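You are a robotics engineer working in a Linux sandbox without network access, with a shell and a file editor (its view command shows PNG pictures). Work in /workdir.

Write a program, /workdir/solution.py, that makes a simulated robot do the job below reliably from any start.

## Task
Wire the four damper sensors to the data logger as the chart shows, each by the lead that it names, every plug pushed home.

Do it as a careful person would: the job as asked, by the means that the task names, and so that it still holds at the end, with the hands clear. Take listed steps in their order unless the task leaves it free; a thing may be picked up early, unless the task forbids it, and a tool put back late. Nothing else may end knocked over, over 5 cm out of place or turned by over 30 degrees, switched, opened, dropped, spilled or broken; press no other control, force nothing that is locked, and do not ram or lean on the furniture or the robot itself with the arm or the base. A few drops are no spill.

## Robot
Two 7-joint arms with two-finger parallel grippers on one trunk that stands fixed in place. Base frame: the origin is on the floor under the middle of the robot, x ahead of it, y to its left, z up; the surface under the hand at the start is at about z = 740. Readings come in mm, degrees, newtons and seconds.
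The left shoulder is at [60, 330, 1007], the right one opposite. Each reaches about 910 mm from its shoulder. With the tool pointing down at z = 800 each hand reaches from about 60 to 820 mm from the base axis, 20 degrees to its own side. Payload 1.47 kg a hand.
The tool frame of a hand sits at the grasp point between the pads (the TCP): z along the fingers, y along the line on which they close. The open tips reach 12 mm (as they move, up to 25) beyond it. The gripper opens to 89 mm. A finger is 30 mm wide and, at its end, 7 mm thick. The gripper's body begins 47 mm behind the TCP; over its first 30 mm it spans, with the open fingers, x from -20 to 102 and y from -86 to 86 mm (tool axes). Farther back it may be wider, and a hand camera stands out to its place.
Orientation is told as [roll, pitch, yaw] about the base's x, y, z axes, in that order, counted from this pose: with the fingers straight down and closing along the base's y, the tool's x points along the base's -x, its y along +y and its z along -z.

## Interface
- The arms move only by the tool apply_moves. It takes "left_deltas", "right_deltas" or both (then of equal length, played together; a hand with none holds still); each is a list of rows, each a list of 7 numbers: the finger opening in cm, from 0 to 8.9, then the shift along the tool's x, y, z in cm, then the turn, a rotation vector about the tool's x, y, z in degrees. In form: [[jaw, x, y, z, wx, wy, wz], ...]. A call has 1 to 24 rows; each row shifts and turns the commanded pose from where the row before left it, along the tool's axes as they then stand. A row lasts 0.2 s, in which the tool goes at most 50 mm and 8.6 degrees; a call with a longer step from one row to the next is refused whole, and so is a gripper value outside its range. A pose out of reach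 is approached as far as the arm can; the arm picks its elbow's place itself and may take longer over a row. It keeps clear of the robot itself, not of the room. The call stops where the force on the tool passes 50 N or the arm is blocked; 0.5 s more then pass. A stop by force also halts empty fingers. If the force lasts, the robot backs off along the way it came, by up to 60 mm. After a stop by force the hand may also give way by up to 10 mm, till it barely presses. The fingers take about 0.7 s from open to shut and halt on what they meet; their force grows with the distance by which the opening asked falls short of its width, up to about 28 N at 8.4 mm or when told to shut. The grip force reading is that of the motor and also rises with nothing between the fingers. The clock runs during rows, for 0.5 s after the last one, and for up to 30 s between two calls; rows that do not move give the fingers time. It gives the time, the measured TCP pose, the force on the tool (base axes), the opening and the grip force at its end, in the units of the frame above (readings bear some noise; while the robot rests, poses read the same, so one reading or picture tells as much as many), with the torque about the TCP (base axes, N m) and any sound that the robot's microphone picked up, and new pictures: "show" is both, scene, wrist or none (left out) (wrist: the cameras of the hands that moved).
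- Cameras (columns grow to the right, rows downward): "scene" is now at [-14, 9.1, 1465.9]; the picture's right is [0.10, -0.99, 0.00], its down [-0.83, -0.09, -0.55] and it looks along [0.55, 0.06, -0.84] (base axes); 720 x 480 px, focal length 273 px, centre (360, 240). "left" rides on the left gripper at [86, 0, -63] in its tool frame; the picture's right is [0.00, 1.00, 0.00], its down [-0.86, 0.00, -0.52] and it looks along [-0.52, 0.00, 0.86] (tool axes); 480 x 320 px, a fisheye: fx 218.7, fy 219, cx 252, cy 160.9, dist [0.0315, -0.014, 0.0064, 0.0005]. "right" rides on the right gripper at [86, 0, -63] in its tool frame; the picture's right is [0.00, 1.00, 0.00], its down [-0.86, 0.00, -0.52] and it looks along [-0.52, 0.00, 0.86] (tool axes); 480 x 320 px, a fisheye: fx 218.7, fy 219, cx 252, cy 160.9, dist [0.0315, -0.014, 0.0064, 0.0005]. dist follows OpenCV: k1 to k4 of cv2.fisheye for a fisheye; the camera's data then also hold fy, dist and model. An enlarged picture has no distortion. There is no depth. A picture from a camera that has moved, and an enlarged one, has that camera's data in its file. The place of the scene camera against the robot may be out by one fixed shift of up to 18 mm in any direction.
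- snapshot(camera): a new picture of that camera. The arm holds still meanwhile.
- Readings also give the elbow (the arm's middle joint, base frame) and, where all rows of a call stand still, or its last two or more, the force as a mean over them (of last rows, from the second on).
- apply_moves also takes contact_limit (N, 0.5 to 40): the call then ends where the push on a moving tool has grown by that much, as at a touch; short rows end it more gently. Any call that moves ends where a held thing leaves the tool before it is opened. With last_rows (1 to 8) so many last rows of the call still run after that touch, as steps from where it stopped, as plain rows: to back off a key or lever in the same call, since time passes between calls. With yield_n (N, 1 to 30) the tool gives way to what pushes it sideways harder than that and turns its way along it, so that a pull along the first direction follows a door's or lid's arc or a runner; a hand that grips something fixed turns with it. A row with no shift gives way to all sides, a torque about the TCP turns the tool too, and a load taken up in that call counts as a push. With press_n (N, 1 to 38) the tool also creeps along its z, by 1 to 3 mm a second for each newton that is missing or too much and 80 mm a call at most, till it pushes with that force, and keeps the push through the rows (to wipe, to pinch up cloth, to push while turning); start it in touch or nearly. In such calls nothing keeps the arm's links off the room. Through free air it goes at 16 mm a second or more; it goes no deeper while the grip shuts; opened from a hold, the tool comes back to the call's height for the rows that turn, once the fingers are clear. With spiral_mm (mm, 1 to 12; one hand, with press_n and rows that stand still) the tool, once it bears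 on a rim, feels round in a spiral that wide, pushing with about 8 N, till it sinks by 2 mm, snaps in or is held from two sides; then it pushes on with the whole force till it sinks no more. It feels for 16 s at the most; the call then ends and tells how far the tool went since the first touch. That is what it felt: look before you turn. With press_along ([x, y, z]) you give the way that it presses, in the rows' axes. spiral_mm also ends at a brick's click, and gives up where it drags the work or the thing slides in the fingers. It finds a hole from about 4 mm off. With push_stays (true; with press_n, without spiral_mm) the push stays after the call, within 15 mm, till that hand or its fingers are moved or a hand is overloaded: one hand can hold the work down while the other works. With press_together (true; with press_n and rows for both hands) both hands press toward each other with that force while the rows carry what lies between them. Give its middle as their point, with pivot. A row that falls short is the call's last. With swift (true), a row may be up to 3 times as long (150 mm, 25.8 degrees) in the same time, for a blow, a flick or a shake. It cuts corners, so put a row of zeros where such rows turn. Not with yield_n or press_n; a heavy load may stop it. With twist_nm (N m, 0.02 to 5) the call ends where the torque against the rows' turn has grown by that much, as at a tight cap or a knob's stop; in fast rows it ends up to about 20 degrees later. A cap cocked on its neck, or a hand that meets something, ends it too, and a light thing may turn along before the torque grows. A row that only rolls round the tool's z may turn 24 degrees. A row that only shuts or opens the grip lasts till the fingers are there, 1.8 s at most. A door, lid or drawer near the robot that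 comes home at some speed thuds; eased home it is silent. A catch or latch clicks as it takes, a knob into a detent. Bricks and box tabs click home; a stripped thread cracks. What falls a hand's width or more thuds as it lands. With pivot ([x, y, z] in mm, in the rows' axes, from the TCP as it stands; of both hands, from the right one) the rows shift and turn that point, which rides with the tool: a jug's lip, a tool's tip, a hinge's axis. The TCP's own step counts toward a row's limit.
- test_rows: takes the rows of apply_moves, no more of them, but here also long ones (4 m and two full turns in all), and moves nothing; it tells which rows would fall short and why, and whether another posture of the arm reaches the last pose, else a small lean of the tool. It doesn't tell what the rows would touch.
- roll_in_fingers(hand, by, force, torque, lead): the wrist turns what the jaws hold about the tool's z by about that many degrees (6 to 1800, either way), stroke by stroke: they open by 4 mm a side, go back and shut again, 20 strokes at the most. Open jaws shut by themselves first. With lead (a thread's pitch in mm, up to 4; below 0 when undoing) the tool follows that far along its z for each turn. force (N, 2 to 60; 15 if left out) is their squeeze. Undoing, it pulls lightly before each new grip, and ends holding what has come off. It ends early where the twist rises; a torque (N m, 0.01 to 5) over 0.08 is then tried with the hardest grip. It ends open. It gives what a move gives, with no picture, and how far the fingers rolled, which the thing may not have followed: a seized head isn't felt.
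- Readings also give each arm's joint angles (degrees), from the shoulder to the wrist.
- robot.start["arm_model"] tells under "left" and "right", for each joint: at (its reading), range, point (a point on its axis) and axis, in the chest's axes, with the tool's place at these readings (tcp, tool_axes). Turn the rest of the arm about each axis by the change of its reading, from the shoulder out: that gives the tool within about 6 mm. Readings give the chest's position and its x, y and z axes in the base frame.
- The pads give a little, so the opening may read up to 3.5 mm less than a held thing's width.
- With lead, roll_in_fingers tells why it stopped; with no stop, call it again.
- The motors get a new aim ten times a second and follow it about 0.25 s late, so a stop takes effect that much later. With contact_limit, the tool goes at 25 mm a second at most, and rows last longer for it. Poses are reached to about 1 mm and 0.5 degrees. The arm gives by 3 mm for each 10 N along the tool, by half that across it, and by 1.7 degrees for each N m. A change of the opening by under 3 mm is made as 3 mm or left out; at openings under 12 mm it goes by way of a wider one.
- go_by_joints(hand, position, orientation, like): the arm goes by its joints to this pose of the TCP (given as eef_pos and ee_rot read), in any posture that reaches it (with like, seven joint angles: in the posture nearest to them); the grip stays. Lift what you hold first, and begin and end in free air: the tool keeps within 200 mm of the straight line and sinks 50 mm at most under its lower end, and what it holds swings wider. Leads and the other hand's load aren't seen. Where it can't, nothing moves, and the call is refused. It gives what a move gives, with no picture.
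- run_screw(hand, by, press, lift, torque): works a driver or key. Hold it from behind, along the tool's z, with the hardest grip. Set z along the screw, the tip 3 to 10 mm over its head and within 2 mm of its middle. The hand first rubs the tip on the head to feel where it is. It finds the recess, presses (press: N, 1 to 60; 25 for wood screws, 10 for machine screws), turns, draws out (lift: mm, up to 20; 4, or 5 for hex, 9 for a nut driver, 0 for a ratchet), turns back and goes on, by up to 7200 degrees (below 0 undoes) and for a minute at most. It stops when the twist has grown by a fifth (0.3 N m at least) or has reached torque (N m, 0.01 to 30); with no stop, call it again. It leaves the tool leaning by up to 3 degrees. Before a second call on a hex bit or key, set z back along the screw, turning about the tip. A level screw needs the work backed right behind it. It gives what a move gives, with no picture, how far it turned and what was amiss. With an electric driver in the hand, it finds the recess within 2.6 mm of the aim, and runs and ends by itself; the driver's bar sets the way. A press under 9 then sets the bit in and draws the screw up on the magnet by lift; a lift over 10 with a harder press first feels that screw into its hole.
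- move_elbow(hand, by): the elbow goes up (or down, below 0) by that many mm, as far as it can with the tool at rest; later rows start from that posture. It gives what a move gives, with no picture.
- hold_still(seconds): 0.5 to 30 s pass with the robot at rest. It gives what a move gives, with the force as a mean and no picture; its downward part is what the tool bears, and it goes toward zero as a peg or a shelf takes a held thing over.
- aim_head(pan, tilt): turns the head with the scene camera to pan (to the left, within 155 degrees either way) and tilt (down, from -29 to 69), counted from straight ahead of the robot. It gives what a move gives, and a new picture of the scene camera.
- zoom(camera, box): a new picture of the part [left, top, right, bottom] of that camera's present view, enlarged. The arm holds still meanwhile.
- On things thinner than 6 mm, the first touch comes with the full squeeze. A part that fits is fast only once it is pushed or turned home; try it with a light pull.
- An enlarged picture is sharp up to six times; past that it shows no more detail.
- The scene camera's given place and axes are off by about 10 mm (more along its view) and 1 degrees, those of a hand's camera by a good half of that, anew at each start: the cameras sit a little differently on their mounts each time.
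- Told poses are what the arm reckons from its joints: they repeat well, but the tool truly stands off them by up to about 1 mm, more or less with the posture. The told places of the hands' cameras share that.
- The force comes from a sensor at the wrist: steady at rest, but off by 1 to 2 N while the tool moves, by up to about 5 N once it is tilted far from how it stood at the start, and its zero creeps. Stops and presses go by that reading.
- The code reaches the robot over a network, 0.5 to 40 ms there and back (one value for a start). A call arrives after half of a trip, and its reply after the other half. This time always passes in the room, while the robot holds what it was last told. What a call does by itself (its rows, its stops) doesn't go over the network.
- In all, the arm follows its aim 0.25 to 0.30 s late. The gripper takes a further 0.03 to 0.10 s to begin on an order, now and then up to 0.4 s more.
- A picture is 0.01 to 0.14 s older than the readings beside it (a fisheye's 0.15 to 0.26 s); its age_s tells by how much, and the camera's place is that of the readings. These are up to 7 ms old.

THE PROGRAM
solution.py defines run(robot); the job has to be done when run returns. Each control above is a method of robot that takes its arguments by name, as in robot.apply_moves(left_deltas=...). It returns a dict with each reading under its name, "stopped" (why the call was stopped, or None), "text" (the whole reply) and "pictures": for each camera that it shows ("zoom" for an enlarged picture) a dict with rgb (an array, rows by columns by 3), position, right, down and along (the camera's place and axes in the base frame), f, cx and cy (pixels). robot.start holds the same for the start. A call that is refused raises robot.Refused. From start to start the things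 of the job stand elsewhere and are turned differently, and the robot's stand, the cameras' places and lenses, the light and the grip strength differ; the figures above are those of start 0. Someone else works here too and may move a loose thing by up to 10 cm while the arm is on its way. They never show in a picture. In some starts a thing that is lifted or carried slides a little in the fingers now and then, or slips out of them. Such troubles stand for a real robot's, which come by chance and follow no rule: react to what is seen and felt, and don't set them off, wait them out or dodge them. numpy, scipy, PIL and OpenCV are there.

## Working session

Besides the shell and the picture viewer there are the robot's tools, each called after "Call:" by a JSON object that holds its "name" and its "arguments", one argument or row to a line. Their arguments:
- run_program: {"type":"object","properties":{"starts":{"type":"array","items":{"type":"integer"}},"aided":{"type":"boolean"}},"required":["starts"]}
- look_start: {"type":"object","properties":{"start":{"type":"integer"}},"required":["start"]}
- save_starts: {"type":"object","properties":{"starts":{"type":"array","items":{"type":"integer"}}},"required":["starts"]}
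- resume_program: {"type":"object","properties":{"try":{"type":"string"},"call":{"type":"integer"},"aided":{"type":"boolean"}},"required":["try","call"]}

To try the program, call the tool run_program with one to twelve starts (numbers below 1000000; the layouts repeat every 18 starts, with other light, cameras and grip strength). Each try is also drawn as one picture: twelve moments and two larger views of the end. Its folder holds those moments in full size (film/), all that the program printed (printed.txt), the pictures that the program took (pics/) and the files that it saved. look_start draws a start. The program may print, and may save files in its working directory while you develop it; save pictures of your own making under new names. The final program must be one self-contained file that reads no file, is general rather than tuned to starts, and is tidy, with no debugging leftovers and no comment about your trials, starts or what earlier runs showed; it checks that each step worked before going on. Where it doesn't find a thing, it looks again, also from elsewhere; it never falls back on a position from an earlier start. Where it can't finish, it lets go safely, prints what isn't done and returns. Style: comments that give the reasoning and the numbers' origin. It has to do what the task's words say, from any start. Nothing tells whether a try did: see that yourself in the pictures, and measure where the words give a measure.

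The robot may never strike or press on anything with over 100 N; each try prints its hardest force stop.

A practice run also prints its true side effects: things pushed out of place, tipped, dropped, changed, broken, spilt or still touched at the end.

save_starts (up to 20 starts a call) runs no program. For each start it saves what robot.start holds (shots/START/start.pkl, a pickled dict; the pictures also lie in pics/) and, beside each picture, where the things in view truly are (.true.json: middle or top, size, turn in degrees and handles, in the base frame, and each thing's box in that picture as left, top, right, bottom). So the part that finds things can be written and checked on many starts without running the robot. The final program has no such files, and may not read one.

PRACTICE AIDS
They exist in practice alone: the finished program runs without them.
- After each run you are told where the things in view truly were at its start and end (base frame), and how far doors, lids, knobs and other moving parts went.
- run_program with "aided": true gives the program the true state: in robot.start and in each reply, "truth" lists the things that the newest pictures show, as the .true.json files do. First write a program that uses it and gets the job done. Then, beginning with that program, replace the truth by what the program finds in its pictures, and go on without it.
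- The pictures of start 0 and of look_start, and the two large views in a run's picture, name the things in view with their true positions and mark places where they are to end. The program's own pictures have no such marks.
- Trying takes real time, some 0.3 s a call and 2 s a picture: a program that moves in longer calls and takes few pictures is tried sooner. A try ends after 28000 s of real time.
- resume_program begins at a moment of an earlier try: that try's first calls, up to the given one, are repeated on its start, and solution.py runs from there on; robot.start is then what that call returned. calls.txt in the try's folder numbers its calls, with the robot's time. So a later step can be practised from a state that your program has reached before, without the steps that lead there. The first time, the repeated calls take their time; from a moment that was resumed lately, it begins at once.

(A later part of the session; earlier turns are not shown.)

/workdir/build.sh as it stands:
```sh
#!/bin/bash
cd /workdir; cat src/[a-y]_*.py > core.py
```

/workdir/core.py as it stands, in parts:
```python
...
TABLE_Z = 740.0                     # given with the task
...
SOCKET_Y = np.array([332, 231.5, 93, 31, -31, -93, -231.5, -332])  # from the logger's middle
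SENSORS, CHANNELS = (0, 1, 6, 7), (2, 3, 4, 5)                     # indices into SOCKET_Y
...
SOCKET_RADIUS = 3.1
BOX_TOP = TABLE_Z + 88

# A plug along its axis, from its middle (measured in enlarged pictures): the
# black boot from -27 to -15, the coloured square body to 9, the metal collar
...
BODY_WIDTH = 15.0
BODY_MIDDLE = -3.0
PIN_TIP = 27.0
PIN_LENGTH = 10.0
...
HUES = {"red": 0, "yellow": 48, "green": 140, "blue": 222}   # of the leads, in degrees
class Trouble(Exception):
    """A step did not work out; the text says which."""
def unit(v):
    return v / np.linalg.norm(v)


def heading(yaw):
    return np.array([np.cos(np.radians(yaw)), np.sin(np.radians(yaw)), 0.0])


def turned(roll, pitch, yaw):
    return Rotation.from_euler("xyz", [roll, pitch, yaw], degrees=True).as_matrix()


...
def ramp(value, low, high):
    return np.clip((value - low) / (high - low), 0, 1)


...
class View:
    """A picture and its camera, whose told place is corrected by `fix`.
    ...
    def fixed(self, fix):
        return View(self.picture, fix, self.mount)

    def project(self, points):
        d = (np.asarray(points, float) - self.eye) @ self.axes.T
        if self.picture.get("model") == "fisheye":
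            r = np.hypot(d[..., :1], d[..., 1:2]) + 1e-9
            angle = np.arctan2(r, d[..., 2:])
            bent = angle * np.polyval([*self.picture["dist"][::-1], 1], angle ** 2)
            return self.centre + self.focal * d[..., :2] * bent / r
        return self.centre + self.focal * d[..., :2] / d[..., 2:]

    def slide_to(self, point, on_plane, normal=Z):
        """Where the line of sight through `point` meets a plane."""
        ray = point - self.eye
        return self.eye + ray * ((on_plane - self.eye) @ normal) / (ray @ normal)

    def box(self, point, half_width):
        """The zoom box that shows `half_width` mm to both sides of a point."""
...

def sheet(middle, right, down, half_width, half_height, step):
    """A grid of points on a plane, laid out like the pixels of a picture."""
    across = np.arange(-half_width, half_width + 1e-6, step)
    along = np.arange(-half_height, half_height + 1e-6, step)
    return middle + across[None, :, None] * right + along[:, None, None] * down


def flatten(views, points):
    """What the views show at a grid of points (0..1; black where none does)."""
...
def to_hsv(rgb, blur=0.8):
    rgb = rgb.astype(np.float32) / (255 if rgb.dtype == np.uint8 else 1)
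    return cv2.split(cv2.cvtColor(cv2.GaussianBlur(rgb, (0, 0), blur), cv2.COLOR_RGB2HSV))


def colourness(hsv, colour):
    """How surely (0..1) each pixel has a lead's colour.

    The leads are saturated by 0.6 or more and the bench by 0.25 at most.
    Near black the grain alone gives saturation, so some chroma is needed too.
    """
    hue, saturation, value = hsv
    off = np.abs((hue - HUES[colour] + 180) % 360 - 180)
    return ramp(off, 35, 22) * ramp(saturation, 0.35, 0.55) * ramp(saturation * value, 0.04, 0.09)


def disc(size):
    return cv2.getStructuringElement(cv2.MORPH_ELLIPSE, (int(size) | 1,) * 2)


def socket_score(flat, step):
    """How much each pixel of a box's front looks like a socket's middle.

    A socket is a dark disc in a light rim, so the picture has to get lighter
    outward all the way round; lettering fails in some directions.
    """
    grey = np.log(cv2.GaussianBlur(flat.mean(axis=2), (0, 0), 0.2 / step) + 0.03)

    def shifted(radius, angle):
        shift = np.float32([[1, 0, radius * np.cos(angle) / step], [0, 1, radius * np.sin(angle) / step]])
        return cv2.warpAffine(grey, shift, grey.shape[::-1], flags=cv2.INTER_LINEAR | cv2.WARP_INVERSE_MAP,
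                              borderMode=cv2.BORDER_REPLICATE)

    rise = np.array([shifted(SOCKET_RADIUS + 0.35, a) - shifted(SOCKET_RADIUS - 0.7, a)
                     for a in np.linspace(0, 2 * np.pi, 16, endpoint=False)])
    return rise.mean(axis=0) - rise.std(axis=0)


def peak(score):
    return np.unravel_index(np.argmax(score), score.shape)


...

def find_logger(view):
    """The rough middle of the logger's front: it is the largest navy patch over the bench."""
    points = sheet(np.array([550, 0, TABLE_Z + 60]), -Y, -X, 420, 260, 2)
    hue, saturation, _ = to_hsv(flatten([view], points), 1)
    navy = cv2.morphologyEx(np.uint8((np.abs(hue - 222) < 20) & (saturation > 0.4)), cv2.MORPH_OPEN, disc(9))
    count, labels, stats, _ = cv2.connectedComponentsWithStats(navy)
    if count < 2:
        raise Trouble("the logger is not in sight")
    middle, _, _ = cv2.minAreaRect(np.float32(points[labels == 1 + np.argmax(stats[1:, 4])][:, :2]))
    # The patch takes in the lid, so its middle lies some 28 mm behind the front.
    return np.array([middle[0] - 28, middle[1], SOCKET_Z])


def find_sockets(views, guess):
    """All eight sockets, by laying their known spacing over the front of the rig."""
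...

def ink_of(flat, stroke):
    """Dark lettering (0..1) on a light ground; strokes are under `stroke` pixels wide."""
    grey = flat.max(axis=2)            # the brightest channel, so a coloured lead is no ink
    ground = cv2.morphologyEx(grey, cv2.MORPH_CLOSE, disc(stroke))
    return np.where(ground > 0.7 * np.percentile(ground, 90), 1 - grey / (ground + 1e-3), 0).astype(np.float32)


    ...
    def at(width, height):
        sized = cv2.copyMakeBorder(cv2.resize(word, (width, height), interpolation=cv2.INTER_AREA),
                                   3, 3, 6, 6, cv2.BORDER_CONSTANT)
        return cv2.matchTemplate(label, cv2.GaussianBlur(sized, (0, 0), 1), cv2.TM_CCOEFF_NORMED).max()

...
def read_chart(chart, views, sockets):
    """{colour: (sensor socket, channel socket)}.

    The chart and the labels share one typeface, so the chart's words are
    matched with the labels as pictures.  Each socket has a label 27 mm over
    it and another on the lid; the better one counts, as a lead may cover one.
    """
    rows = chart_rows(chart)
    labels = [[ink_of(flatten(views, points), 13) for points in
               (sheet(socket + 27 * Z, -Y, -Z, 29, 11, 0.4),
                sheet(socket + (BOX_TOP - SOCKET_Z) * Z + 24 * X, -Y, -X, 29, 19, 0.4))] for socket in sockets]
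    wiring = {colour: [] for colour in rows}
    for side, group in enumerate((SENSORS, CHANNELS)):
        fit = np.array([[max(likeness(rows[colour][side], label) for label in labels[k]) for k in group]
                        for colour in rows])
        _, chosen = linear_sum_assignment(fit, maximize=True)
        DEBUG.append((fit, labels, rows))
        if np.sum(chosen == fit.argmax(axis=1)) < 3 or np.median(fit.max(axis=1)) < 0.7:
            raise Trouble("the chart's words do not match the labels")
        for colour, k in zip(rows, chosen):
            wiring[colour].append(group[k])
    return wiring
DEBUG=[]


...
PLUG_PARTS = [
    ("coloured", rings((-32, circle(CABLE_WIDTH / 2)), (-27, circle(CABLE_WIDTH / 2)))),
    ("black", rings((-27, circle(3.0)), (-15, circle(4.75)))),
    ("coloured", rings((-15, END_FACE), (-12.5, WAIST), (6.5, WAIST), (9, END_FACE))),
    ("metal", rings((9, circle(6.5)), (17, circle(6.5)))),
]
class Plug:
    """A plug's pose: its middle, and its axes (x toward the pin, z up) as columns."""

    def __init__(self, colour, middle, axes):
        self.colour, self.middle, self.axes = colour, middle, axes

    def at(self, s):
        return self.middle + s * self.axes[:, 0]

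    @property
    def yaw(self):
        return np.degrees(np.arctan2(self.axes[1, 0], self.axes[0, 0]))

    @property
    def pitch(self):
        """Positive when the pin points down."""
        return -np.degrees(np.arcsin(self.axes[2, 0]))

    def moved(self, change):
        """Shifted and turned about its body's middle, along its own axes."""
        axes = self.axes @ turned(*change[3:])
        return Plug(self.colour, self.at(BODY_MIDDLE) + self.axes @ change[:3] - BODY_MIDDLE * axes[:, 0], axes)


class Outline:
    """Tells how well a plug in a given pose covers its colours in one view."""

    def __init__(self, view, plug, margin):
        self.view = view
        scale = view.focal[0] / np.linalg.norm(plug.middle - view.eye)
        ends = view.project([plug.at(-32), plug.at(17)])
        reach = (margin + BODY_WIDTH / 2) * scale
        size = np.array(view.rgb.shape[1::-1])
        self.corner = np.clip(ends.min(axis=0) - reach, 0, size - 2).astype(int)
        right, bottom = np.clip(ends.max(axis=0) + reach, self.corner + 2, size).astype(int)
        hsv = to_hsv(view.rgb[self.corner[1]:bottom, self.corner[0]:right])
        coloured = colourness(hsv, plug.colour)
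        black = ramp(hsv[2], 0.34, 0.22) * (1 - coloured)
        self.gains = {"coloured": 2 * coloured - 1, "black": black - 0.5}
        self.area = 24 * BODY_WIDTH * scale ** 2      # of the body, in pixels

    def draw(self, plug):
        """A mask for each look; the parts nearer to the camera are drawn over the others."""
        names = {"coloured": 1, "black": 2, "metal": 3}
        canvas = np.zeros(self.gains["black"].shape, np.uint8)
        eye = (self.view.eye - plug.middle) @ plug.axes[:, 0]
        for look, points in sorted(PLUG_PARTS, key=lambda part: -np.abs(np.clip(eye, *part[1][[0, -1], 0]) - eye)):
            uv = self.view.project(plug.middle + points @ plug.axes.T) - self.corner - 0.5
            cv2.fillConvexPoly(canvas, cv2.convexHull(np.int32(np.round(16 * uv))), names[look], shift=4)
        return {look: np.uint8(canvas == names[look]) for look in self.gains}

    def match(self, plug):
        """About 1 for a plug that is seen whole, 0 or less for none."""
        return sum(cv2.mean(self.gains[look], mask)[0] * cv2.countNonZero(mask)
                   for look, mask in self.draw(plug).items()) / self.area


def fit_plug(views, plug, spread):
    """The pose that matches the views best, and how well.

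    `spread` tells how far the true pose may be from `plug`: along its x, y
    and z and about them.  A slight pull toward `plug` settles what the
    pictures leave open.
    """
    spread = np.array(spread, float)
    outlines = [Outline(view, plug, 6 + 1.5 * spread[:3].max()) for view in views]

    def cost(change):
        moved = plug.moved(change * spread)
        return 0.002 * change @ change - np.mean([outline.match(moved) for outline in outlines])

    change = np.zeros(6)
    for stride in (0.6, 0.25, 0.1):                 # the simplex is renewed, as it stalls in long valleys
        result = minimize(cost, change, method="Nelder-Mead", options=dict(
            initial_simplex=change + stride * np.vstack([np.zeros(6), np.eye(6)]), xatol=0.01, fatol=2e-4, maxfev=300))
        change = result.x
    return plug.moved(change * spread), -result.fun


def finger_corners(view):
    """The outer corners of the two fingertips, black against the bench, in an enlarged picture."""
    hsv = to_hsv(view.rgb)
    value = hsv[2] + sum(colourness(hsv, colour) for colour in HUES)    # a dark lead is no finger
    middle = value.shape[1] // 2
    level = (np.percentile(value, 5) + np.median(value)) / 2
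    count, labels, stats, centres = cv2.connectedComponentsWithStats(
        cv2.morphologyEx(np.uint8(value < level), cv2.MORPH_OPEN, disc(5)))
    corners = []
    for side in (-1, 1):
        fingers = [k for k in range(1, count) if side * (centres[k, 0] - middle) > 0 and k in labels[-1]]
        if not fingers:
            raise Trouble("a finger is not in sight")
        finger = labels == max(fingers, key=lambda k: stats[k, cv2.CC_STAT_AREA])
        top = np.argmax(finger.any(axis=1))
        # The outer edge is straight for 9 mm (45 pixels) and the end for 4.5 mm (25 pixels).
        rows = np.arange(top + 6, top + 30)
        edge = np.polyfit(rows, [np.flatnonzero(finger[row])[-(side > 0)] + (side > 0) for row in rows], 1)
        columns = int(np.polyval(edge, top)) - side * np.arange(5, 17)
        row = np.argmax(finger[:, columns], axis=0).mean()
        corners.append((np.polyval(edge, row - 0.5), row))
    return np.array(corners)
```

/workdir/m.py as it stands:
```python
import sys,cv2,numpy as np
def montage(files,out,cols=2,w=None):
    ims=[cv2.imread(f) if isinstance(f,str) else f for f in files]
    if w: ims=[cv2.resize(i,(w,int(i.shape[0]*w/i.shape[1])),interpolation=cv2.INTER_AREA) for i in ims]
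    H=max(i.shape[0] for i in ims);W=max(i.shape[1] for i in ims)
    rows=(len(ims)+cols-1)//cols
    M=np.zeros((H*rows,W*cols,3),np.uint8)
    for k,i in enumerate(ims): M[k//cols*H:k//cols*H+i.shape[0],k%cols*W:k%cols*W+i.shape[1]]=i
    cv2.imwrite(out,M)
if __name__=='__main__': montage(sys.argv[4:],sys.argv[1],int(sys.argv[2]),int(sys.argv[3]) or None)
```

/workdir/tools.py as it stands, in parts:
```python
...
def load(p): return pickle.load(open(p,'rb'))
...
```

```bash
cd /workdir; python - <<'E'
s=open('src/a_head.py').read()
a=s.index('    The leads are saturated by 0.6'); b=s.index('def disc(')
s=s[:a]+'''    The leads are saturated by 0.6 or more and the bench by 0.25 at most.
    Near black the grain alone gives saturation, so some chroma is needed too.
    The navy logger has the blue lead's hue, but its saturation and chroma add
    up to 0.7 or 0.8, those of the lead to over 1.
    """
    hue, saturation, value = hsv
    off = np.abs((hue - HUES[colour] + 180) % 360 - 180)
    chroma = saturation * value
    vivid = ramp(saturation + chroma, 0.82, 0.95) if colour == "blue" else ramp(saturation, 0.35, 0.55)
    return ramp(off, 35, 22) * vivid * ramp(chroma, 0.04, 0.09)


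'''+s[b:]
s=s.replace('''def sheet(''','''def camera_fix(view, points, pixels, shift, turn):
    """The correction with which the view sees `points` at `pixels`.

    `shift` and `turn` are the errors that the task gives for that camera.
    """
    likely = np.repeat([shift, turn], 3)
    result = least_squares(lambda fix: np.append(2 * (view.fixed(fix).project(points) - pixels), fix / likely),
                           np.zeros(6))
    if np.abs(result.fun).max() > 5:
        raise Trouble("a camera's picture does not agree with the known sizes")
    return result.x


def sheet(''')
open('src/a_head.py','w').write(s)
s=open('src/b_rig.py').read()
s=s.replace("        DEBUG.append((fit, labels, rows))\n","").replace("DEBUG=[]\n","")
s=s.replace('''def find_logger(view):''','''class Rig:
    """Where the rig stands, from its first and last socket."""

    def __init__(self, first, last):
        self.middle = (first + last) / 2
        self.left = unit(first - last)
        self.inward = np.cross(self.left, Z)            # the way the plugs go in
        self.yaw = np.degrees(np.arctan2(self.inward[1], self.inward[0]))
        self.sockets = self.middle + SOCKET_Y[:, None] * self.left

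    def depth(self, points):
        """How far points lie behind the boxes' fronts (below 0: before them)."""
        return (points - self.middle) @ self.inward

    def abreast(self, points):
        """Whether points lie within the length of the row; the last boxes reach 31 mm past their sockets."""
        return np.abs((points - self.middle) @ self.left) < SOCKET_Y[0] + 40

    def floor_under(self, point):
        """The height of what a thing lies on: the bench, or the lid of a box (80 deep)."""
        half_widths = np.where(np.isin(range(len(SOCKET_Y)), SENSORS), 31, 40)
        on_lid = 0 < self.depth(point) < 80 and np.any(np.abs((point - self.sockets) @ self.left) < half_widths)
        return BOX_TOP if on_lid and point[2] > BOX_TOP else TABLE_Z

    def seated(self, colour, socket):
        """A plug that is home in a socket."""
        return Plug(colour, self.sockets[socket] - (PIN_TIP - PIN_LENGTH) * self.inward, turned(0, 0, self.yaw))


def find_logger(view):''')
s=s.replace('''def ink_of(''','''def find_socket(view, guess, inward, reach):
    """The socket within `reach` of `guess` on the plane through `guess`, or None."""
    step = 0.2
    points = sheet(guess, np.cross(inward, Z), -Z, reach + 5, reach + 5, step)
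    score = socket_score(flatten([view], points), step)
    score[np.linalg.norm(points - guess, axis=2) > reach] = 0
    print("      socket score %.2f" % score.max())  #DBG
    return points[peak(score)] if score.max() > 0.15 else None


def ink_of(''')
open('src/b_rig.py','w').write(s)
s=open('src/c_plug.py').read()
s=s.replace('''def finger_corners(''','''class Bench:
    """A view straight down on a level at which plugs lie, with the leads' colours told apart."""

    def __init__(self, views, middle, half_width, half_length, step):
        self.views, self.step = views, step
        self.points = sheet(middle, -Y, -X, half_width, half_length, step)
        hsv = to_hsv(flatten(views, self.points))
        self.masks = {colour: np.uint8(colourness(hsv, colour) > 0.5) for colour in HUES}
        self.leads = np.max(list(self.masks.values()), axis=0)

    def bodies(self, colour):
        """Places where a colour is as thick as a plug's body, even if another lead crosses it."""
        whole = cv2.morphologyEx(self.masks[colour], cv2.MORPH_CLOSE, disc(7 / self.step)) & self.leads
        radius = cv2.distanceTransform(ndimage.binary_fill_holes(whole).astype(np.uint8) & cv2.morphologyEx(
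            whole, cv2.MORPH_CLOSE, disc(11 / self.step)), cv2.DIST_L2, 5) * self.step
        count, labels, stats, _ = cv2.connectedComponentsWithStats(np.uint8(radius > 5))
        return [np.average(self.points[labels == k], axis=0, weights=radius[labels == k] - 4.9)
                for k in range(1, count) if stats[k, 2:4].max() * self.step < 40]

    def plugs(self, rig):
        """The plugs in sight, best match first."""
        found = []
        for colour in HUES:
            for place in self.bodies(colour):
                view = max(self.views, key=lambda view: unit(place - view.eye) @ unit(view.sight))
                on_lid = view.slide_to(place, (BOX_TOP + BODY_WIDTH / 2) * Z)
                if rig.floor_under(on_lid) == BOX_TOP:
                    place = on_lid
                elif rig.depth(place) > 100:        # the rig's own blue parts
                    continue
                around = [Plug(colour, place - BODY_MIDDLE * heading(yaw), turned(0, 0, yaw))
                          for yaw in range(0, 360, 15)]
                outline = Outline(view, around[0], 35)
                found.append(fit_plug([view], max(around, key=outline.match), (3, 3, 1, 3, 3, 10)))
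        return [plug for plug, match in sorted(found, key=lambda pair: -pair[1]) if match > 0.6]


def finger_corners(''')
open('src/c_plug.py','w').write(s)
s=open('src/a_head.py').read()
s=s.replace('''    def project(self, points):''','''    @property
    def sight(self):
        """The way that the middle of the picture looks."""
        return np.append((np.array(self.rgb.shape[1::-1]) / 2 - self.centre) / self.focal, 1) @ self.axes

    def project(self, points):''')
open('src/a_head.py','w').write(s)
E
./build.sh; cat > t6.py <<'E'
from core import *
import core,pickle,time
np.set_printoptions(precision=1,suppress=True,linewidth=170)
of=core.fit_plug; sc=[]
def f(*a):
    r=of(*a); sc.append((r[0].colour[0],round(r[1],2))); return r
core.fit_plug=f
for s in range(18):
    pic,o,T=pickle.load(open(f'sv/{s}/002_over.pkl','rb')); v=View(pic)
    tiles=[View(pickle.load(open(f'sv/{s}/00{i}_rig.pkl','rb'))[0]) for i in (3,4,5)]
    S=find_sockets(tiles,find_logger(v)); rig=Rig(S[0],S[-1]); t=time.time(); sc.clear()
    b=Bench([v],np.array([rig.middle[0]-120,0,747.5]),600,300,1.0); P=b.plugs(rig)
    print(s,len(P),round(time.time()-t,1),sc)
    print('    ',' '.join('%s(%.0f,%.0f,%.0f|%.0f)'%(p.colour[0],-rig.depth(p.middle),p.middle[1]-rig.middle[1],p.middle[2],p.yaw) for p in sorted(P,key=lambda p:p.colour)))
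E
python t6.py
```

```text
0 9 0.8 [('r', np.float64(1.06)), ('r', np.float64(0.74)), ('y', np.float64(1.03)), ('y', np.float64(1.31)), ('y', np.float64(0.69)), ('g', np.float64(0.68)), ('g', np.float64(1.27)), ('b', np.float64(0.61)), ('b', np.float64(1.02))]
     b(148,-357,747|-89) b(-19,100,835|152) g(103,338,748|95) g(28,-180,747|-83) r(65,306,748|77) r(169,-203,748|-104) y(107,244,747|84) y(91,-276,747|-89) y(296,-444,748|-108)
1 8 0.7 [('r', np.float64(0.95)), ('r', np.float64(0.95)), ('y', np.float64(0.97)), ('y', np.float64(0.9)), ('g', np.float64(0.87)), ('g', np.float64(0.84)), ('b', np.float64(1.01)), ('b', np.float64(1.29))]
     b(147,380,747|102) b(22,-139,747|-87) g(33,197,748|94) g(75,-328,747|-88) r(158,231,747|90) r(167,-302,748|-89) y(91,239,747|82) y(111,-295,748|-89)
2 9 0.7 [('r', np.float64(1.1)), ('r', np.float64(1.19)), ('y', np.float64(1.25)), ('y', np.float64(1.18)), ('g', np.float64(0.62)), ('g', np.float64(1.14)), ('b', np.float64(0.62)), ('b', np.float64(1.07)), ('b', np.float64(1.29))]
     b(167,355,748|91) b(132,-174,748|-85) b(-79,355,837|-87) g(113,-314,747|-92) g(51,216,747|89) r(108,366,748|105) r(82,-158,748|-99) y(18,-248,747|-79) y(112,268,747|82)
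3 8 0.7 [('r', np.float64(0.89)), ('r', np.float64(0.52)), ('y', np.float64(0.79)), ('y', np.float64(0.96)), ('g', np.float64(1.17)), ('g', np.float64(0.74)), ('b', np.float64(0.9)), ('b', np.float64(1.42)), ('b', np.float64(1.21))]
     b(210,-311,747|-89) b(220,220,748|89) b(-79,352,835|-94) g(30,380,748|89) g(44,-151,748|-89) r(133,371,748|88) y(116,-360,747|-90) y(112,171,748|90)
4 8 0.8 [('r', np.float64(0.75)), ('r', np.float64(0.65)), ('y', np.float64(0.73)), ('y', np.float64(0.82)), ('g', np.float64(1.04)), ('g', np.float64(0.58)), ('b', np.float64(0.81)), ('b', np.float64(0.95)), ('b', np.float64(1.07))]
     b(79,-389,748|-86) b(26,128,748|80) b(-69,334,836|-100) g(25,304,748|83) r(87,221,748|102) r(95,-293,747|-88) y(117,133,747|91) y(26,-379,747|-82)
5 8 0.7 [('r', np.float64(0.87)), ('r', np.float64(1.13)), ('y', np.float64(1.1)), ('y', np.float64(1.03)), ('g', np.float64(0.81)), ('g', np.float64(1.03)), ('b', np.float64(1.26)), ('b', np.float64(1.16))]
     b(225,-245,748|-88) b(231,293,748|89) g(84,254,748|90) g(62,-282,747|-89) r(119,-330,747|-99) r(28,183,747|105) y(100,342,747|90) y(161,-188,747|-105)
6 7 0.9 [('r', np.float64(1.04)), ('r', np.float64(0.65)), ('y', np.float64(1.31)), ('y', np.float64(1.12)), ('g', np.float64(1.01)), ('g', np.float64(0.6)), ('b', np.float64(0.12)), ('b', np.float64(0.29)), ('b', np.float64(0.02)), ('b', np.float64(0.78)), ('b', np.float64(1.04))]
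     b(196,-367,746|-93) b(136,158,748|80) g(24,218,747|90) r(123,274,747|91) r(124,-254,747|-89) y(11,290,748|91) y(8,-233,747|-90)
7 6 0.7 [('r', np.float64(0.38)), ('r', np.float64(1.11)), ('y', np.float64(0.62)), ('y', np.float64(1.01)), ('g', np.float64(0.93)), ('g', np.float64(0.58)), ('b', np.float64(1.26)), ('b', np.float64(1.13))]
     b(211,-326,747|-89) b(223,207,748|90) g(94,221,748|92) r(194,327,747|95) y(79,383,747|92) y(32,-145,747|-86)
8 9 0.7 [('r', np.float64(1.16)), ('r', np.float64(1.09)), ('y', np.float64(1.25)), ('y', np.float64(1.0)), ('y', np.float64(0.75)), ('g', np.float64(1.25)), ('g', np.float64(1.09)), ('b', np.float64(1.1)), ('b', np.float64(1.51))]
     b(224,360,747|95) b(173,-175,747|-82) g(31,-374,747|-89) g(36,166,747|90) r(76,-345,747|-92) r(147,181,748|101) y(85,356,748|88) y(118,-175,747|-89) y(323,-422,747|-139)
9 9 0.7 [('r', np.float64(1.1)), ('r', np.float64(0.8)), ('y', np.float64(0.98)), ('y', np.float64(1.04)), ('y', np.float64(0.77)), ('g', np.float64(1.02)), ('g', np.float64(0.9)), ('b', np.float64(1.19)), ('b', np.float64(1.02))]
     b(235,-290,747|-87) b(239,254,748|88) g(15,-278,748|-85) g(79,256,748|90) r(40,-367,747|-77) r(145,169,748|93) y(50,377,747|94) y(21,-160,748|-78) y(380,-314,747|-118)
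10 9 0.7 [('r', np.float64(1.32)), ('r', np.float64(1.18)), ('y', np.float64(0.95)), ('y', np.float64(1.46)), ('y', np.float64(0.91)), ('g', np.float64(0.78)), ('g', np.float64(1.64)), ('b', np.float64(1.29)), ('b', np.float64(1.42))]
     b(147,-355,748|-97) b(39,181,748|74) g(59,382,748|92) g(28,-167,748|-89) r(183,214,748|87) r(204,-332,748|-90) y(103,273,747|89) y(-49,-608,750|126) y(116,-275,748|-86)
11 8 0.7 [('r', np.float64(0.71)), ('r', np.float64(1.28)), ('y', np.float64(0.87)), ('y', np.float64(1.06)), ('g', np.float64(1.11)), ('g', np.float64(0.6)), ('b', np.float64(1.19)), ('b', np.float64(1.85))]
     b(231,288,748|94) b(187,-250,747|-85) g(36,214,748|103) g(73,-306,747|-88) r(135,326,748|102) r(24,-197,748|-88) y(134,180,747|91) y(115,-358,748|-89)
12 6 0.8 [('r', np.float64(-0.01)), ('r', np.float64(0.13)), ('r', np.float64(0.29)), ('r', np.float64(1.36)), ('y', np.float64(0.54)), ('y', np.float64(1.29)), ('g', np.float64(0.89)), ('g', np.float64(1.16)), ('b', np.float64(1.54)), ('b', np.float64(1.15))]
     b(179,403,748|100) b(211,-143,748|-77) g(103,258,749|113) g(30,-300,747|-88) r(228,364,747|93) y(32,379,748|95)
13 7 0.7 [('r', np.float64(0.23)), ('r', np.float64(1.1)), ('y', np.float64(1.04)), ('y', np.float64(0.85)), ('g', np.float64(1.02)), ('g', np.float64(0.83)), ('b', np.float64(1.27)), ('b', np.float64(1.3))]
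     b(215,-217,747|-99) b(113,312,748|78) g(42,212,748|78) g(67,-322,747|-90) r(80,391,748|92) y(82,-405,747|-90) y(89,134,748|90)
14 8 0.7 [('r', np.float64(0.87)), ('r', np.float64(0.86)), ('y', np.float64(0.64)), ('y', np.float64(1.01)), ('g', np.float64(0.79)), ('g', np.float64(0.58)), ('b', np.float64(0.92)), ('b', np.float64(0.97)), ('b', np.float64(0.74))]
     b(94,351,748|78) b(-76,351,836|-92) b(178,-172,747|-100) g(14,190,747|88) r(139,144,747|91) r(138,-386,747|-88) y(36,352,748|90) y(27,-173,748|-88)
15 8 0.6 [('r', np.float64(0.98)), ('r', np.float64(0.98)), ('y', np.float64(0.73)), ('y', np.float64(1.07)), ('g', np.float64(1.27)), ('g', np.float64(1.02)), ('b', np.float64(1.06)), ('b', np.float64(1.55))]
     b(128,-364,747|-91) b(92,170,748|87) g(20,-316,747|-85) g(53,195,748|62) r(159,-277,747|-91) r(131,259,748|89) y(65,377,748|91) y(28,-127,748|-45)
16 7 0.6 [('r', np.float64(1.05)), ('r', np.float64(0.99)), ('y', np.float64(0.69)), ('y', np.float64(0.97)), ('g', np.float64(0.49)), ('g', np.float64(1.09)), ('b', np.float64(1.24)), ('b', np.float64(1.3))]
     b(93,-260,748|-90) b(102,280,748|91) g(102,368,748|102) r(168,213,747|86) r(190,-323,748|-90) y(126,142,748|105) y(26,-379,748|100)
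17 7 0.7 [('r', np.float64(0.62)), ('r', np.float64(0.97)), ('y', np.float64(0.87)), ('y', np.float64(1.06)), ('g', np.float64(1.0)), ('g', np.float64(0.46)), ('b', np.float64(0.99)), ('b', np.float64(1.0))]
     b(225,286,747|90) b(204,-257,748|-86) g(25,280,748|86) r(154,349,747|91) r(150,-195,748|-87) y(116,-318,748|-91) y(102,229,748|89)
```

```bash
cd /workdir; python - <<'E'
s=open('src/c_plug.py').read()
a=s.index('class Outline'); b=s.index('def fit_plug')
s=s[:a]+'''class Outline:
    """Tells how well a plug in a given pose covers its colours in one view."""

    LOOKS = ("coloured", "black", "metal")

    def __init__(self, view, plug, margin):
        self.view = view
        scale = view.focal[0] / ((plug.middle - view.eye) @ view.axes[2])     # pixels a mm
        ends = view.project([plug.at(-32), plug.at(17)])
        reach = (margin + BODY_WIDTH / 2) * scale
        size = np.array(view.rgb.shape[1::-1])
        self.corner = np.clip(ends.min(axis=0) - reach, 0, size - 2).astype(int)
        right, bottom = np.clip(ends.max(axis=0) + reach, self.corner + 2, size).astype(int)
        self.enlarged = int(np.ceil(5 / scale))         # the outline is drawn to a fifth of a mm
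        hsv = to_hsv(cv2.resize(view.rgb[self.corner[1]:bottom, self.corner[0]:right], None,
                                fx=self.enlarged, fy=self.enlarged))
        coloured = colourness(hsv, plug.colour)
        black = ramp(hsv[2], 0.34, 0.22) * (1 - coloured)
        self.gains = (2 * coloured - 1, black - 0.5 - coloured / 2, -coloured / 2)
        self.area = max(cv2.countNonZero(self.draw(plug)[0]), 300 * (scale * self.enlarged) ** 2)

    def draw(self, plug):
        """A mask for each look; the parts nearer to the camera are drawn over the others."""
        canvas = np.zeros(self.gains[0].shape, np.uint8)
        eye = (self.view.eye - plug.middle) @ plug.axes[:, 0]
        for look, points in sorted(PLUG_PARTS, key=lambda part: -np.abs(np.clip(eye, *part[1][[0, -1], 0]) - eye)):
            uv = (self.view.project(plug.middle + points @ plug.axes.T) - self.corner) * self.enlarged - 0.5
            cv2.fillConvexPoly(canvas, cv2.convexHull(np.int32(np.round(16 * uv))), 1 + self.LOOKS.index(look), shift=4)
        return [cv2.compare(canvas, 1 + k, cv2.CMP_EQ) for k in range(len(self.LOOKS))]

    def match(self, plug):
        """About 1 for a plug that is seen whole, 0 or less for none."""
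        return sum(cv2.mean(gain, mask)[0] * cv2.countNonZero(mask)
                   for gain, mask in zip(self.gains, self.draw(plug))) / self.area


'''+s[b:]
a=s.index('class Bench'); b=s.index('def finger_corners')
s=s[:a]+'''class Plan:
    """The leads as seen straight from above, on a level at which plugs lie."""

    def __init__(self, views, middle, half_width, half_length, step):
        self.views, self.step = views, step
        self.points = sheet(middle, -Y, -X, half_width, half_length, step)
        hsv = to_hsv(flatten(views, self.points))
        self.masks = {colour: np.uint8(colourness(hsv, colour) > 0.5) for colour in HUES}
        self.leads = np.max(list(self.masks.values()), axis=0)

    def bodies(self, colour):
        """Places where a colour is as thick as a plug's body, and no wider."""
        mask = self.masks[colour]
        # Another lead may cross the body, and a highlight may bleach its middle.
        whole = ndimage.binary_fill_holes(cv2.morphologyEx(mask, cv2.MORPH_CLOSE, disc(7 / self.step)) & self.leads)
        whole = whole & (cv2.morphologyEx(mask, cv2.MORPH_CLOSE, disc(13 / self.step)) > 0)
        radius = cv2.distanceTransform(np.uint8(whole), cv2.DIST_L2, 5) * self.step
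        count, labels, stats, _ = cv2.connectedComponentsWithStats(np.uint8(radius > 5))
        return [np.average(self.points[labels == k], axis=0, weights=radius[labels == k] - 4.9)
                for k in range(1, count) if stats[k, 2:4].max() * self.step < 32]

    def plugs(self, rig):
        """The plugs in sight, best match first."""
        found = []
        for colour in HUES:
            for place in self.bodies(colour):
                view = max(self.views, key=lambda view: unit(place - view.eye) @ unit(view.sight))
                on_lid = view.slide_to(place, (BOX_TOP + BODY_WIDTH / 2) * Z)
                if rig.floor_under(on_lid) == BOX_TOP:
                    place = on_lid
                if rig.depth(place) > BOX_DEPTH or rig.from_edge(place) < -10:   # the blue frame, the yellow floor
                    continue
                around = [Plug(colour, place - BODY_MIDDLE * heading(yaw), turned(0, 0, yaw))
                          for yaw in range(0, 360, 15)]
                outline = Outline(view, around[0], 35)
                found.append(fit_plug([view], max(around, key=outline.match), (3, 3, 1, 3, 3, 10)))
        print("      seen", [(p.colour[0], round(float(m), 2)) for p, m in found])  #DBG
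        return [plug for plug, match in sorted(found, key=lambda pair: -pair[1]) if match > 0.45]


'''+s[b:]
open('src/c_plug.py','w').write(s)
s=open('src/b_rig.py').read()
s=s.replace('''    """Where the rig stands, from its first and last socket."""

    def __init__(self, first, last):
''','''    """Where the rig stands, from its first and last socket, and the outline of the bench."""

    def __init__(self, first, last, bench):
        self.bench = bench
''')
s=s.replace('''    def floor_under(self, point):
        """The height of what a thing lies on: the bench, or the lid of a box (80 deep)."""''','''    def from_edge(self, point):
        return cv2.pointPolygonTest(self.bench, (float(point[0]), float(point[1])), True)

    def floor_under(self, point):
        """The height of what a thing lies on: the bench, or the lid of a box."""''').replace("0 < self.depth(point) < 80 and","0 < self.depth(point) < BOX_DEPTH and")
s=s.replace('''def find_logger(view):''','''def find_bench(view):
    """The outline of the bench top, the largest pale patch at its height."""
    points = sheet(np.array([550, 0, TABLE_Z]), -Y, -X, 800, 450, 4)
    _, saturation, value = to_hsv(flatten([view], points))
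    pale = cv2.morphologyEx(np.uint8((saturation < 0.38) & (value > 0.2)), cv2.MORPH_OPEN, disc(3))
    return cv2.convexHull(np.float32(points[largest(pale, "the bench")][:, :2]))


def find_logger(view):''')
s=s.replace('''    count, labels, stats, _ = cv2.connectedComponentsWithStats(navy)
    if count < 2:
        raise Trouble("the logger is not in sight")
    middle, _, _ = cv2.minAreaRect(np.float32(points[labels == 1 + np.argmax(stats[1:, 4])][:, :2]))''','''    middle, _, _ = cv2.minAreaRect(np.float32(points[largest(navy, "the logger")][:, :2]))''')
open('src/b_rig.py','w').write(s)
s=open('src/a_head.py').read()
s=s.replace("BOX_TOP = TABLE_Z + 88\n","BOX_TOP = TABLE_Z + 88\nBOX_DEPTH = 65\n")
s=s.replace('''def socket_score(''','''def largest(mask, name):
    count, labels, stats, _ = cv2.connectedComponentsWithStats(mask)
    if count < 2:
        raise Trouble(f"{name} is not in sight")
    return labels == 1 + np.argmax(stats[1:, cv2.CC_STAT_AREA])


def socket_score(''')
open('src/a_head.py','w').write(s)
E
./build.sh; cat > t6.py <<'E'
from core import *
import core,pickle,time
np.set_printoptions(precision=1,suppress=True,linewidth=170)
for s in range(18):
    pic,o,T=pickle.load(open(f'sv/{s}/002_over.pkl','rb')); v=View(pic); base=View(pickle.load(open(f'sv/{s}/001_base.pkl','rb'))[0])
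    tiles=[View(pickle.load(open(f'sv/{s}/00{i}_rig.pkl','rb'))[0]) for i in (3,4,5)]
    S=find_sockets(tiles,find_logger(v)); rig=Rig(S[0],S[-1],find_bench(base)); t=time.time()
    b=Plan([v],np.array([rig.middle[0]-120,0,747.5]),600,300,1.0); P=b.plugs(rig)
    print(s,len(P),round(time.time()-t,1),rig.bench[:,0].min(0)-rig.middle[:2],rig.bench[:,0].max(0)-rig.middle[:2])
    print('    ',' '.join('%s(%.0f,%.0f,%.0f|%.0f)'%(p.colour[0],-rig.depth(p.middle),p.middle[1]-rig.middle[1],p.middle[2],p.yaw) for p in sorted(P,key=lambda p:p.colour)))
E
python t6.py
```

```text
      seen [('r', 0.84), ('r', 0.65), ('y', 0.8), ('y', 0.96), ('g', 0.65), ('g', 0.86), ('b', 0.9), ('b', 0.81)]
0 8 2.3 [-273.8 -587.2] [502.2 584.8]
     b(-22,98,837|39) b(149,-357,747|-92) g(103,339,747|96) g(27,-181,748|-81) r(65,308,747|81) r(169,-204,748|-102) y(107,245,748|83) y(90,-277,747|-88)
      seen [('r', 0.81), ('r', 0.77), ('y', 0.81), ('y', 0.76), ('g', 0.84), ('g', 0.7), ('b', 0.88), ('b', 0.89)]
1 8 2.2 [-324.6 -589.8] [435.4 610.2]
     b(147,381,748|101) b(22,-140,748|-89) g(32,199,748|96) g(76,-330,748|-92) r(158,231,748|89) r(167,-303,747|-92) y(92,239,748|84) y(113,-296,748|-94)
      seen [('r', 0.92), ('r', 0.84), ('y', 0.99), ('y', 0.88), ('g', 0.63), ('g', 0.87), ('b', 0.89), ('b', 0.88)]
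2 8 2.4 [-284.6 -602.8] [487.4 593.2]
     b(132,-175,747|-85) b(167,356,747|94) g(114,-315,747|-97) g(51,215,748|83) r(82,-159,748|-100) r(109,367,748|106) y(18,-249,748|-83) y(112,268,748|85)
      seen [('r', 0.73), ('r', 0.5), ('y', 0.7), ('y', 0.71), ('g', 0.87), ('g', 0.66), ('b', 0.87), ('b', 0.88)]
3 8 2.2 [-278.  -597.5] [478.  598.5]
     b(221,221,748|90) b(209,-312,748|-88) g(30,381,747|90) g(44,-151,748|-92) r(134,372,747|88) r(152,-160,747|-92) y(119,-360,748|-93) y(111,172,748|90)
      seen [('r', 0.73), ('r', 0.62), ('y', 0.67), ('y', 0.74), ('g', 0.81), ('g', 0.63), ('b', 0.87), ('b', 0.8)]
4 8 2.3 [-346.3 -586. ] [409.7 590. ]
     b(26,129,747|79) b(79,-390,747|-87) g(26,305,749|87) g(48,-219,748|-103) r(88,221,748|102) r(95,-294,747|-89) y(118,133,747|97) y(25,-380,747|-79)
      seen [('r', 0.82), ('r', 0.83), ('y', 0.85), ('y', 0.79), ('g', 0.69), ('g', 0.85), ('b', 0.88), ('b', 0.88)]
5 8 2.2 [-282.  -607.3] [446.  604.7]
     b(225,-246,747|-89) b(231,294,747|90) g(83,255,747|92) g(64,-283,748|-92) r(119,-331,748|-99) r(27,183,748|103) y(100,343,748|93) y(161,-189,748|-108)
      seen [('r', 0.74), ('r', 0.58), ('y', 0.91), ('y', 0.87), ('g', 0.78), ('g', 0.56), ('b', 0.69), ('b', 0.78)]
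6 8 2.1 [-273.8 -584.8] [490.2 595.2]
     b(197,-367,746|-96) b(137,158,748|82) g(24,218,748|90) g(39,-305,748|-87) r(124,274,747|90) r(124,-254,747|-90) y(11,292,748|94) y(8,-234,748|-88)
      seen [('r', 0.4), ('r', 0.75), ('y', 0.57), ('y', 0.73), ('g', 0.75), ('g', 0.49), ('b', 0.79), ('b', 0.81)]
7 7 2.2 [-273.8 -596.6] [494.2 595.4]
     b(222,208,748|90) b(211,-327,747|-88) g(94,222,748|93) g(111,-312,748|-94) r(193,327,747|96) y(79,384,747|95) y(32,-146,748|-86)
      seen [('r', 0.87), ('r', 0.89), ('y', 0.88), ('y', 0.82), ('g', 0.88), ('g', 0.89), ('b', 0.89), ('b', 0.92)]
8 8 2.2 [-280.5 -601.9] [483.5 606.1]
     b(224,360,747|95) b(173,-176,747|-83) g(36,167,747|92) g(31,-375,748|-92) r(147,181,748|100) r(77,-347,747|-94) y(85,357,749|90) y(118,-176,748|-87)
      seen [('r', 0.84), ('r', 0.8), ('y', 0.84), ('y', 0.85), ('g', 0.76), ('g', 0.8), ('b', 0.86), ('b', 0.85)]
9 8 2.3 [-280.5 -614.9] [415.5 613.1]
     b(236,-290,748|-90) b(239,255,748|89) g(78,257,747|92) g(16,-279,748|-89) r(41,-367,748|-81) r(146,170,748|101) y(50,378,748|98) y(20,-161,748|-82)
      seen [('r', 0.92), ('r', 0.86), ('y', 0.84), ('y', 0.93), ('y', 0.72), ('g', 0.71), ('g', 0.98), ('b', 0.99), ('b', 0.98)]
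10 9 2.7 [-372.2 -752.3] [527.8 615.7]
     b(39,182,749|80) b(147,-356,747|-97) g(60,384,749|96) g(28,-167,748|-88) r(182,214,748|88) r(205,-334,747|-94) y(103,274,749|90) y(-57,-610,750|104) y(116,-276,747|-87)
      seen [('r', 0.68), ('r', 0.78), ('y', 0.65), ('y', 0.75), ('g', 0.83), ('g', 0.53), ('b', 0.85), ('b', 0.94)]
11 8 2.2 [-276.7 -608.3] [559.3 607.7]
     b(230,289,747|94) b(187,-250,748|-85) g(36,215,748|103) g(74,-307,748|-89) r(136,326,748|102) r(24,-197,748|-86) y(134,180,748|92) y(116,-358,747|-90)
      seen [('r', 0.17), ('r', 0.1), ('r', 0.35), ('r', 0.91), ('y', 0.59), ('y', 0.92), ('g', 0.71), ('g', 0.89), ('b', 0.95), ('b', 0.95)]
12 7 2.8 [-340.6 -640.2] [419.4 639.8]
     b(211,-144,748|-80) b(179,404,749|102) g(102,259,747|110) g(31,-301,748|-91) r(228,365,748|95) y(31,379,749|96) y(17,-187,748|-88)
      seen [('r', 0.31), ('r', 0.77), ('y', 0.7), ('y', 0.69), ('g', 0.84), ('g', 0.63), ('b', 0.89), ('b', 0.85)]
13 7 2.2 [-362.7 -647.6] [537.3 636.4]
     b(113,312,748|79) b(215,-218,748|-100) g(41,213,748|79) g(67,-324,747|-90) r(80,391,747|94) y(83,-405,747|-90) y(89,134,748|91)
      seen [('r', 0.74), ('r', 0.68), ('y', 0.62), ('y', 0.74), ('g', 0.73), ('g', 0.56), ('b', 0.78), ('b', 0.71)]
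14 8 2.0 [-327.7 -602.6] [432.3 593.4]
     b(93,352,747|79) b(177,-172,748|-99) g(13,191,748|85) g(63,-337,748|-95) r(140,145,748|92) r(138,-387,747|-89) y(36,353,748|90) y(28,-173,748|-90)
      seen [('r', 0.76), ('r', 0.72), ('y', 0.69), ('y', 0.75), ('g', 0.88), ('g', 0.87), ('b', 0.84), ('b', 0.89)]
15 8 2.2 [-273.  -593.1] [555.  610.9]
     b(129,-364,747|-94) b(92,171,748|85) g(21,-317,748|-86) g(53,196,748|63) r(130,260,748|86) r(160,-278,747|-94) y(65,377,748|92) y(28,-128,747|-47)
      seen [('r', 0.86), ('r', 0.77), ('y', 0.65), ('y', 0.82), ('g', 0.46), ('g', 0.83), ('b', 0.94), ('b', 0.87)]
16 8 2.2 [-353.8 -608.7] [546.2 747.3]
     b(103,280,748|93) b(93,-261,747|-91) g(102,369,748|101) g(32,-166,748|-86) r(168,214,749|86) r(191,-323,747|-94) y(127,141,748|106) y(25,-382,746|92)
      seen [('r', 0.57), ('r', 0.8), ('y', 0.8), ('y', 0.79), ('g', 0.86), ('g', 0.48), ('b', 0.79), ('b', 0.81)]
17 8 2.1 [-285.  -619.6] [367.  604.4]
     b(225,287,748|92) b(204,-259,747|-87) g(25,281,748|85) g(77,-264,748|-98) r(154,349,748|91) r(151,-196,748|-89) y(101,230,748|90) y(117,-318,749|-95)
```

```bash
cd /workdir; cat > t7.py <<'E'
from core import *
from m import montage
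import pickle
np.set_printoptions(precision=2,suppress=True,linewidth=170)
out=[]
for s,name in ((7,'red'),(12,'red'),(13,'red'),(7,'green'),(16,'green'),(17,'green'),(12,'yellow'),(14,'blue')):
    pic,o,T=pickle.load(open(f'sv/{s}/002_over.pkl','rb')); v=View(pic)
    t=min([t for t in T if t['name']==name+' plug'],key=lambda t:t['centre'][1])
    u,w=v.project(t['centre']).astype(int)
    c=v.rgb[max(w-25,0):w+25,u-30:u+30]; H,S,V=to_hsv(c)
    out.append(cv2.resize(c[...,::-1],(360,300),interpolation=cv2.INTER_NEAREST))
    out.append(cv2.cvtColor(cv2.resize(np.uint8(255*colourness((H,S,V),name)),(360,300),interpolation=cv2.INTER_NEAREST),8))
    m=cv2.erode(np.uint8((np.abs((H-HUES[name]+180)%360-180)<25)&(S>.28)),disc(5))>0
    print(s,name,np.percentile(S[m],[5,25,50,95]),np.percentile(H[m],[5,50,95]),'bench',np.median(H),np.median(S))
montage(out,'v/a.png',4)
E
python t7.py
```

```text
7 red [0.48 0.48 0.51 0.68] [355.5  356.84 359.44] bench 199.25928 0.17606282
12 red [0.45 0.45 0.52 0.69] [349.51 352.89 358.1 ] bench 206.13725 0.2246086
13 red [0.46 0.46 0.55 0.7 ] [  0.13 354.91 359.86] bench 200.90454 0.2308814
7 green [0.47 0.49 0.53 0.72] [147.15 148.06 149.38] bench 197.7573 0.17684168
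16 green [0.46 0.47 0.55 0.67] [142.58 147.69 149.02] bench 202.87697 0.17698982
17 green [0.47 0.48 0.59 0.71] [143.41 144.56 147.45] bench 198.13872 0.1380167
12 yellow [0.5  0.52 0.65 0.83] [50.11 51.31 52.48] bench 204.58405 0.23311293
14 blue [0.56 0.6  0.66 0.8 ] [222.93 223.5  223.75] bench 203.36432 0.16546583
```

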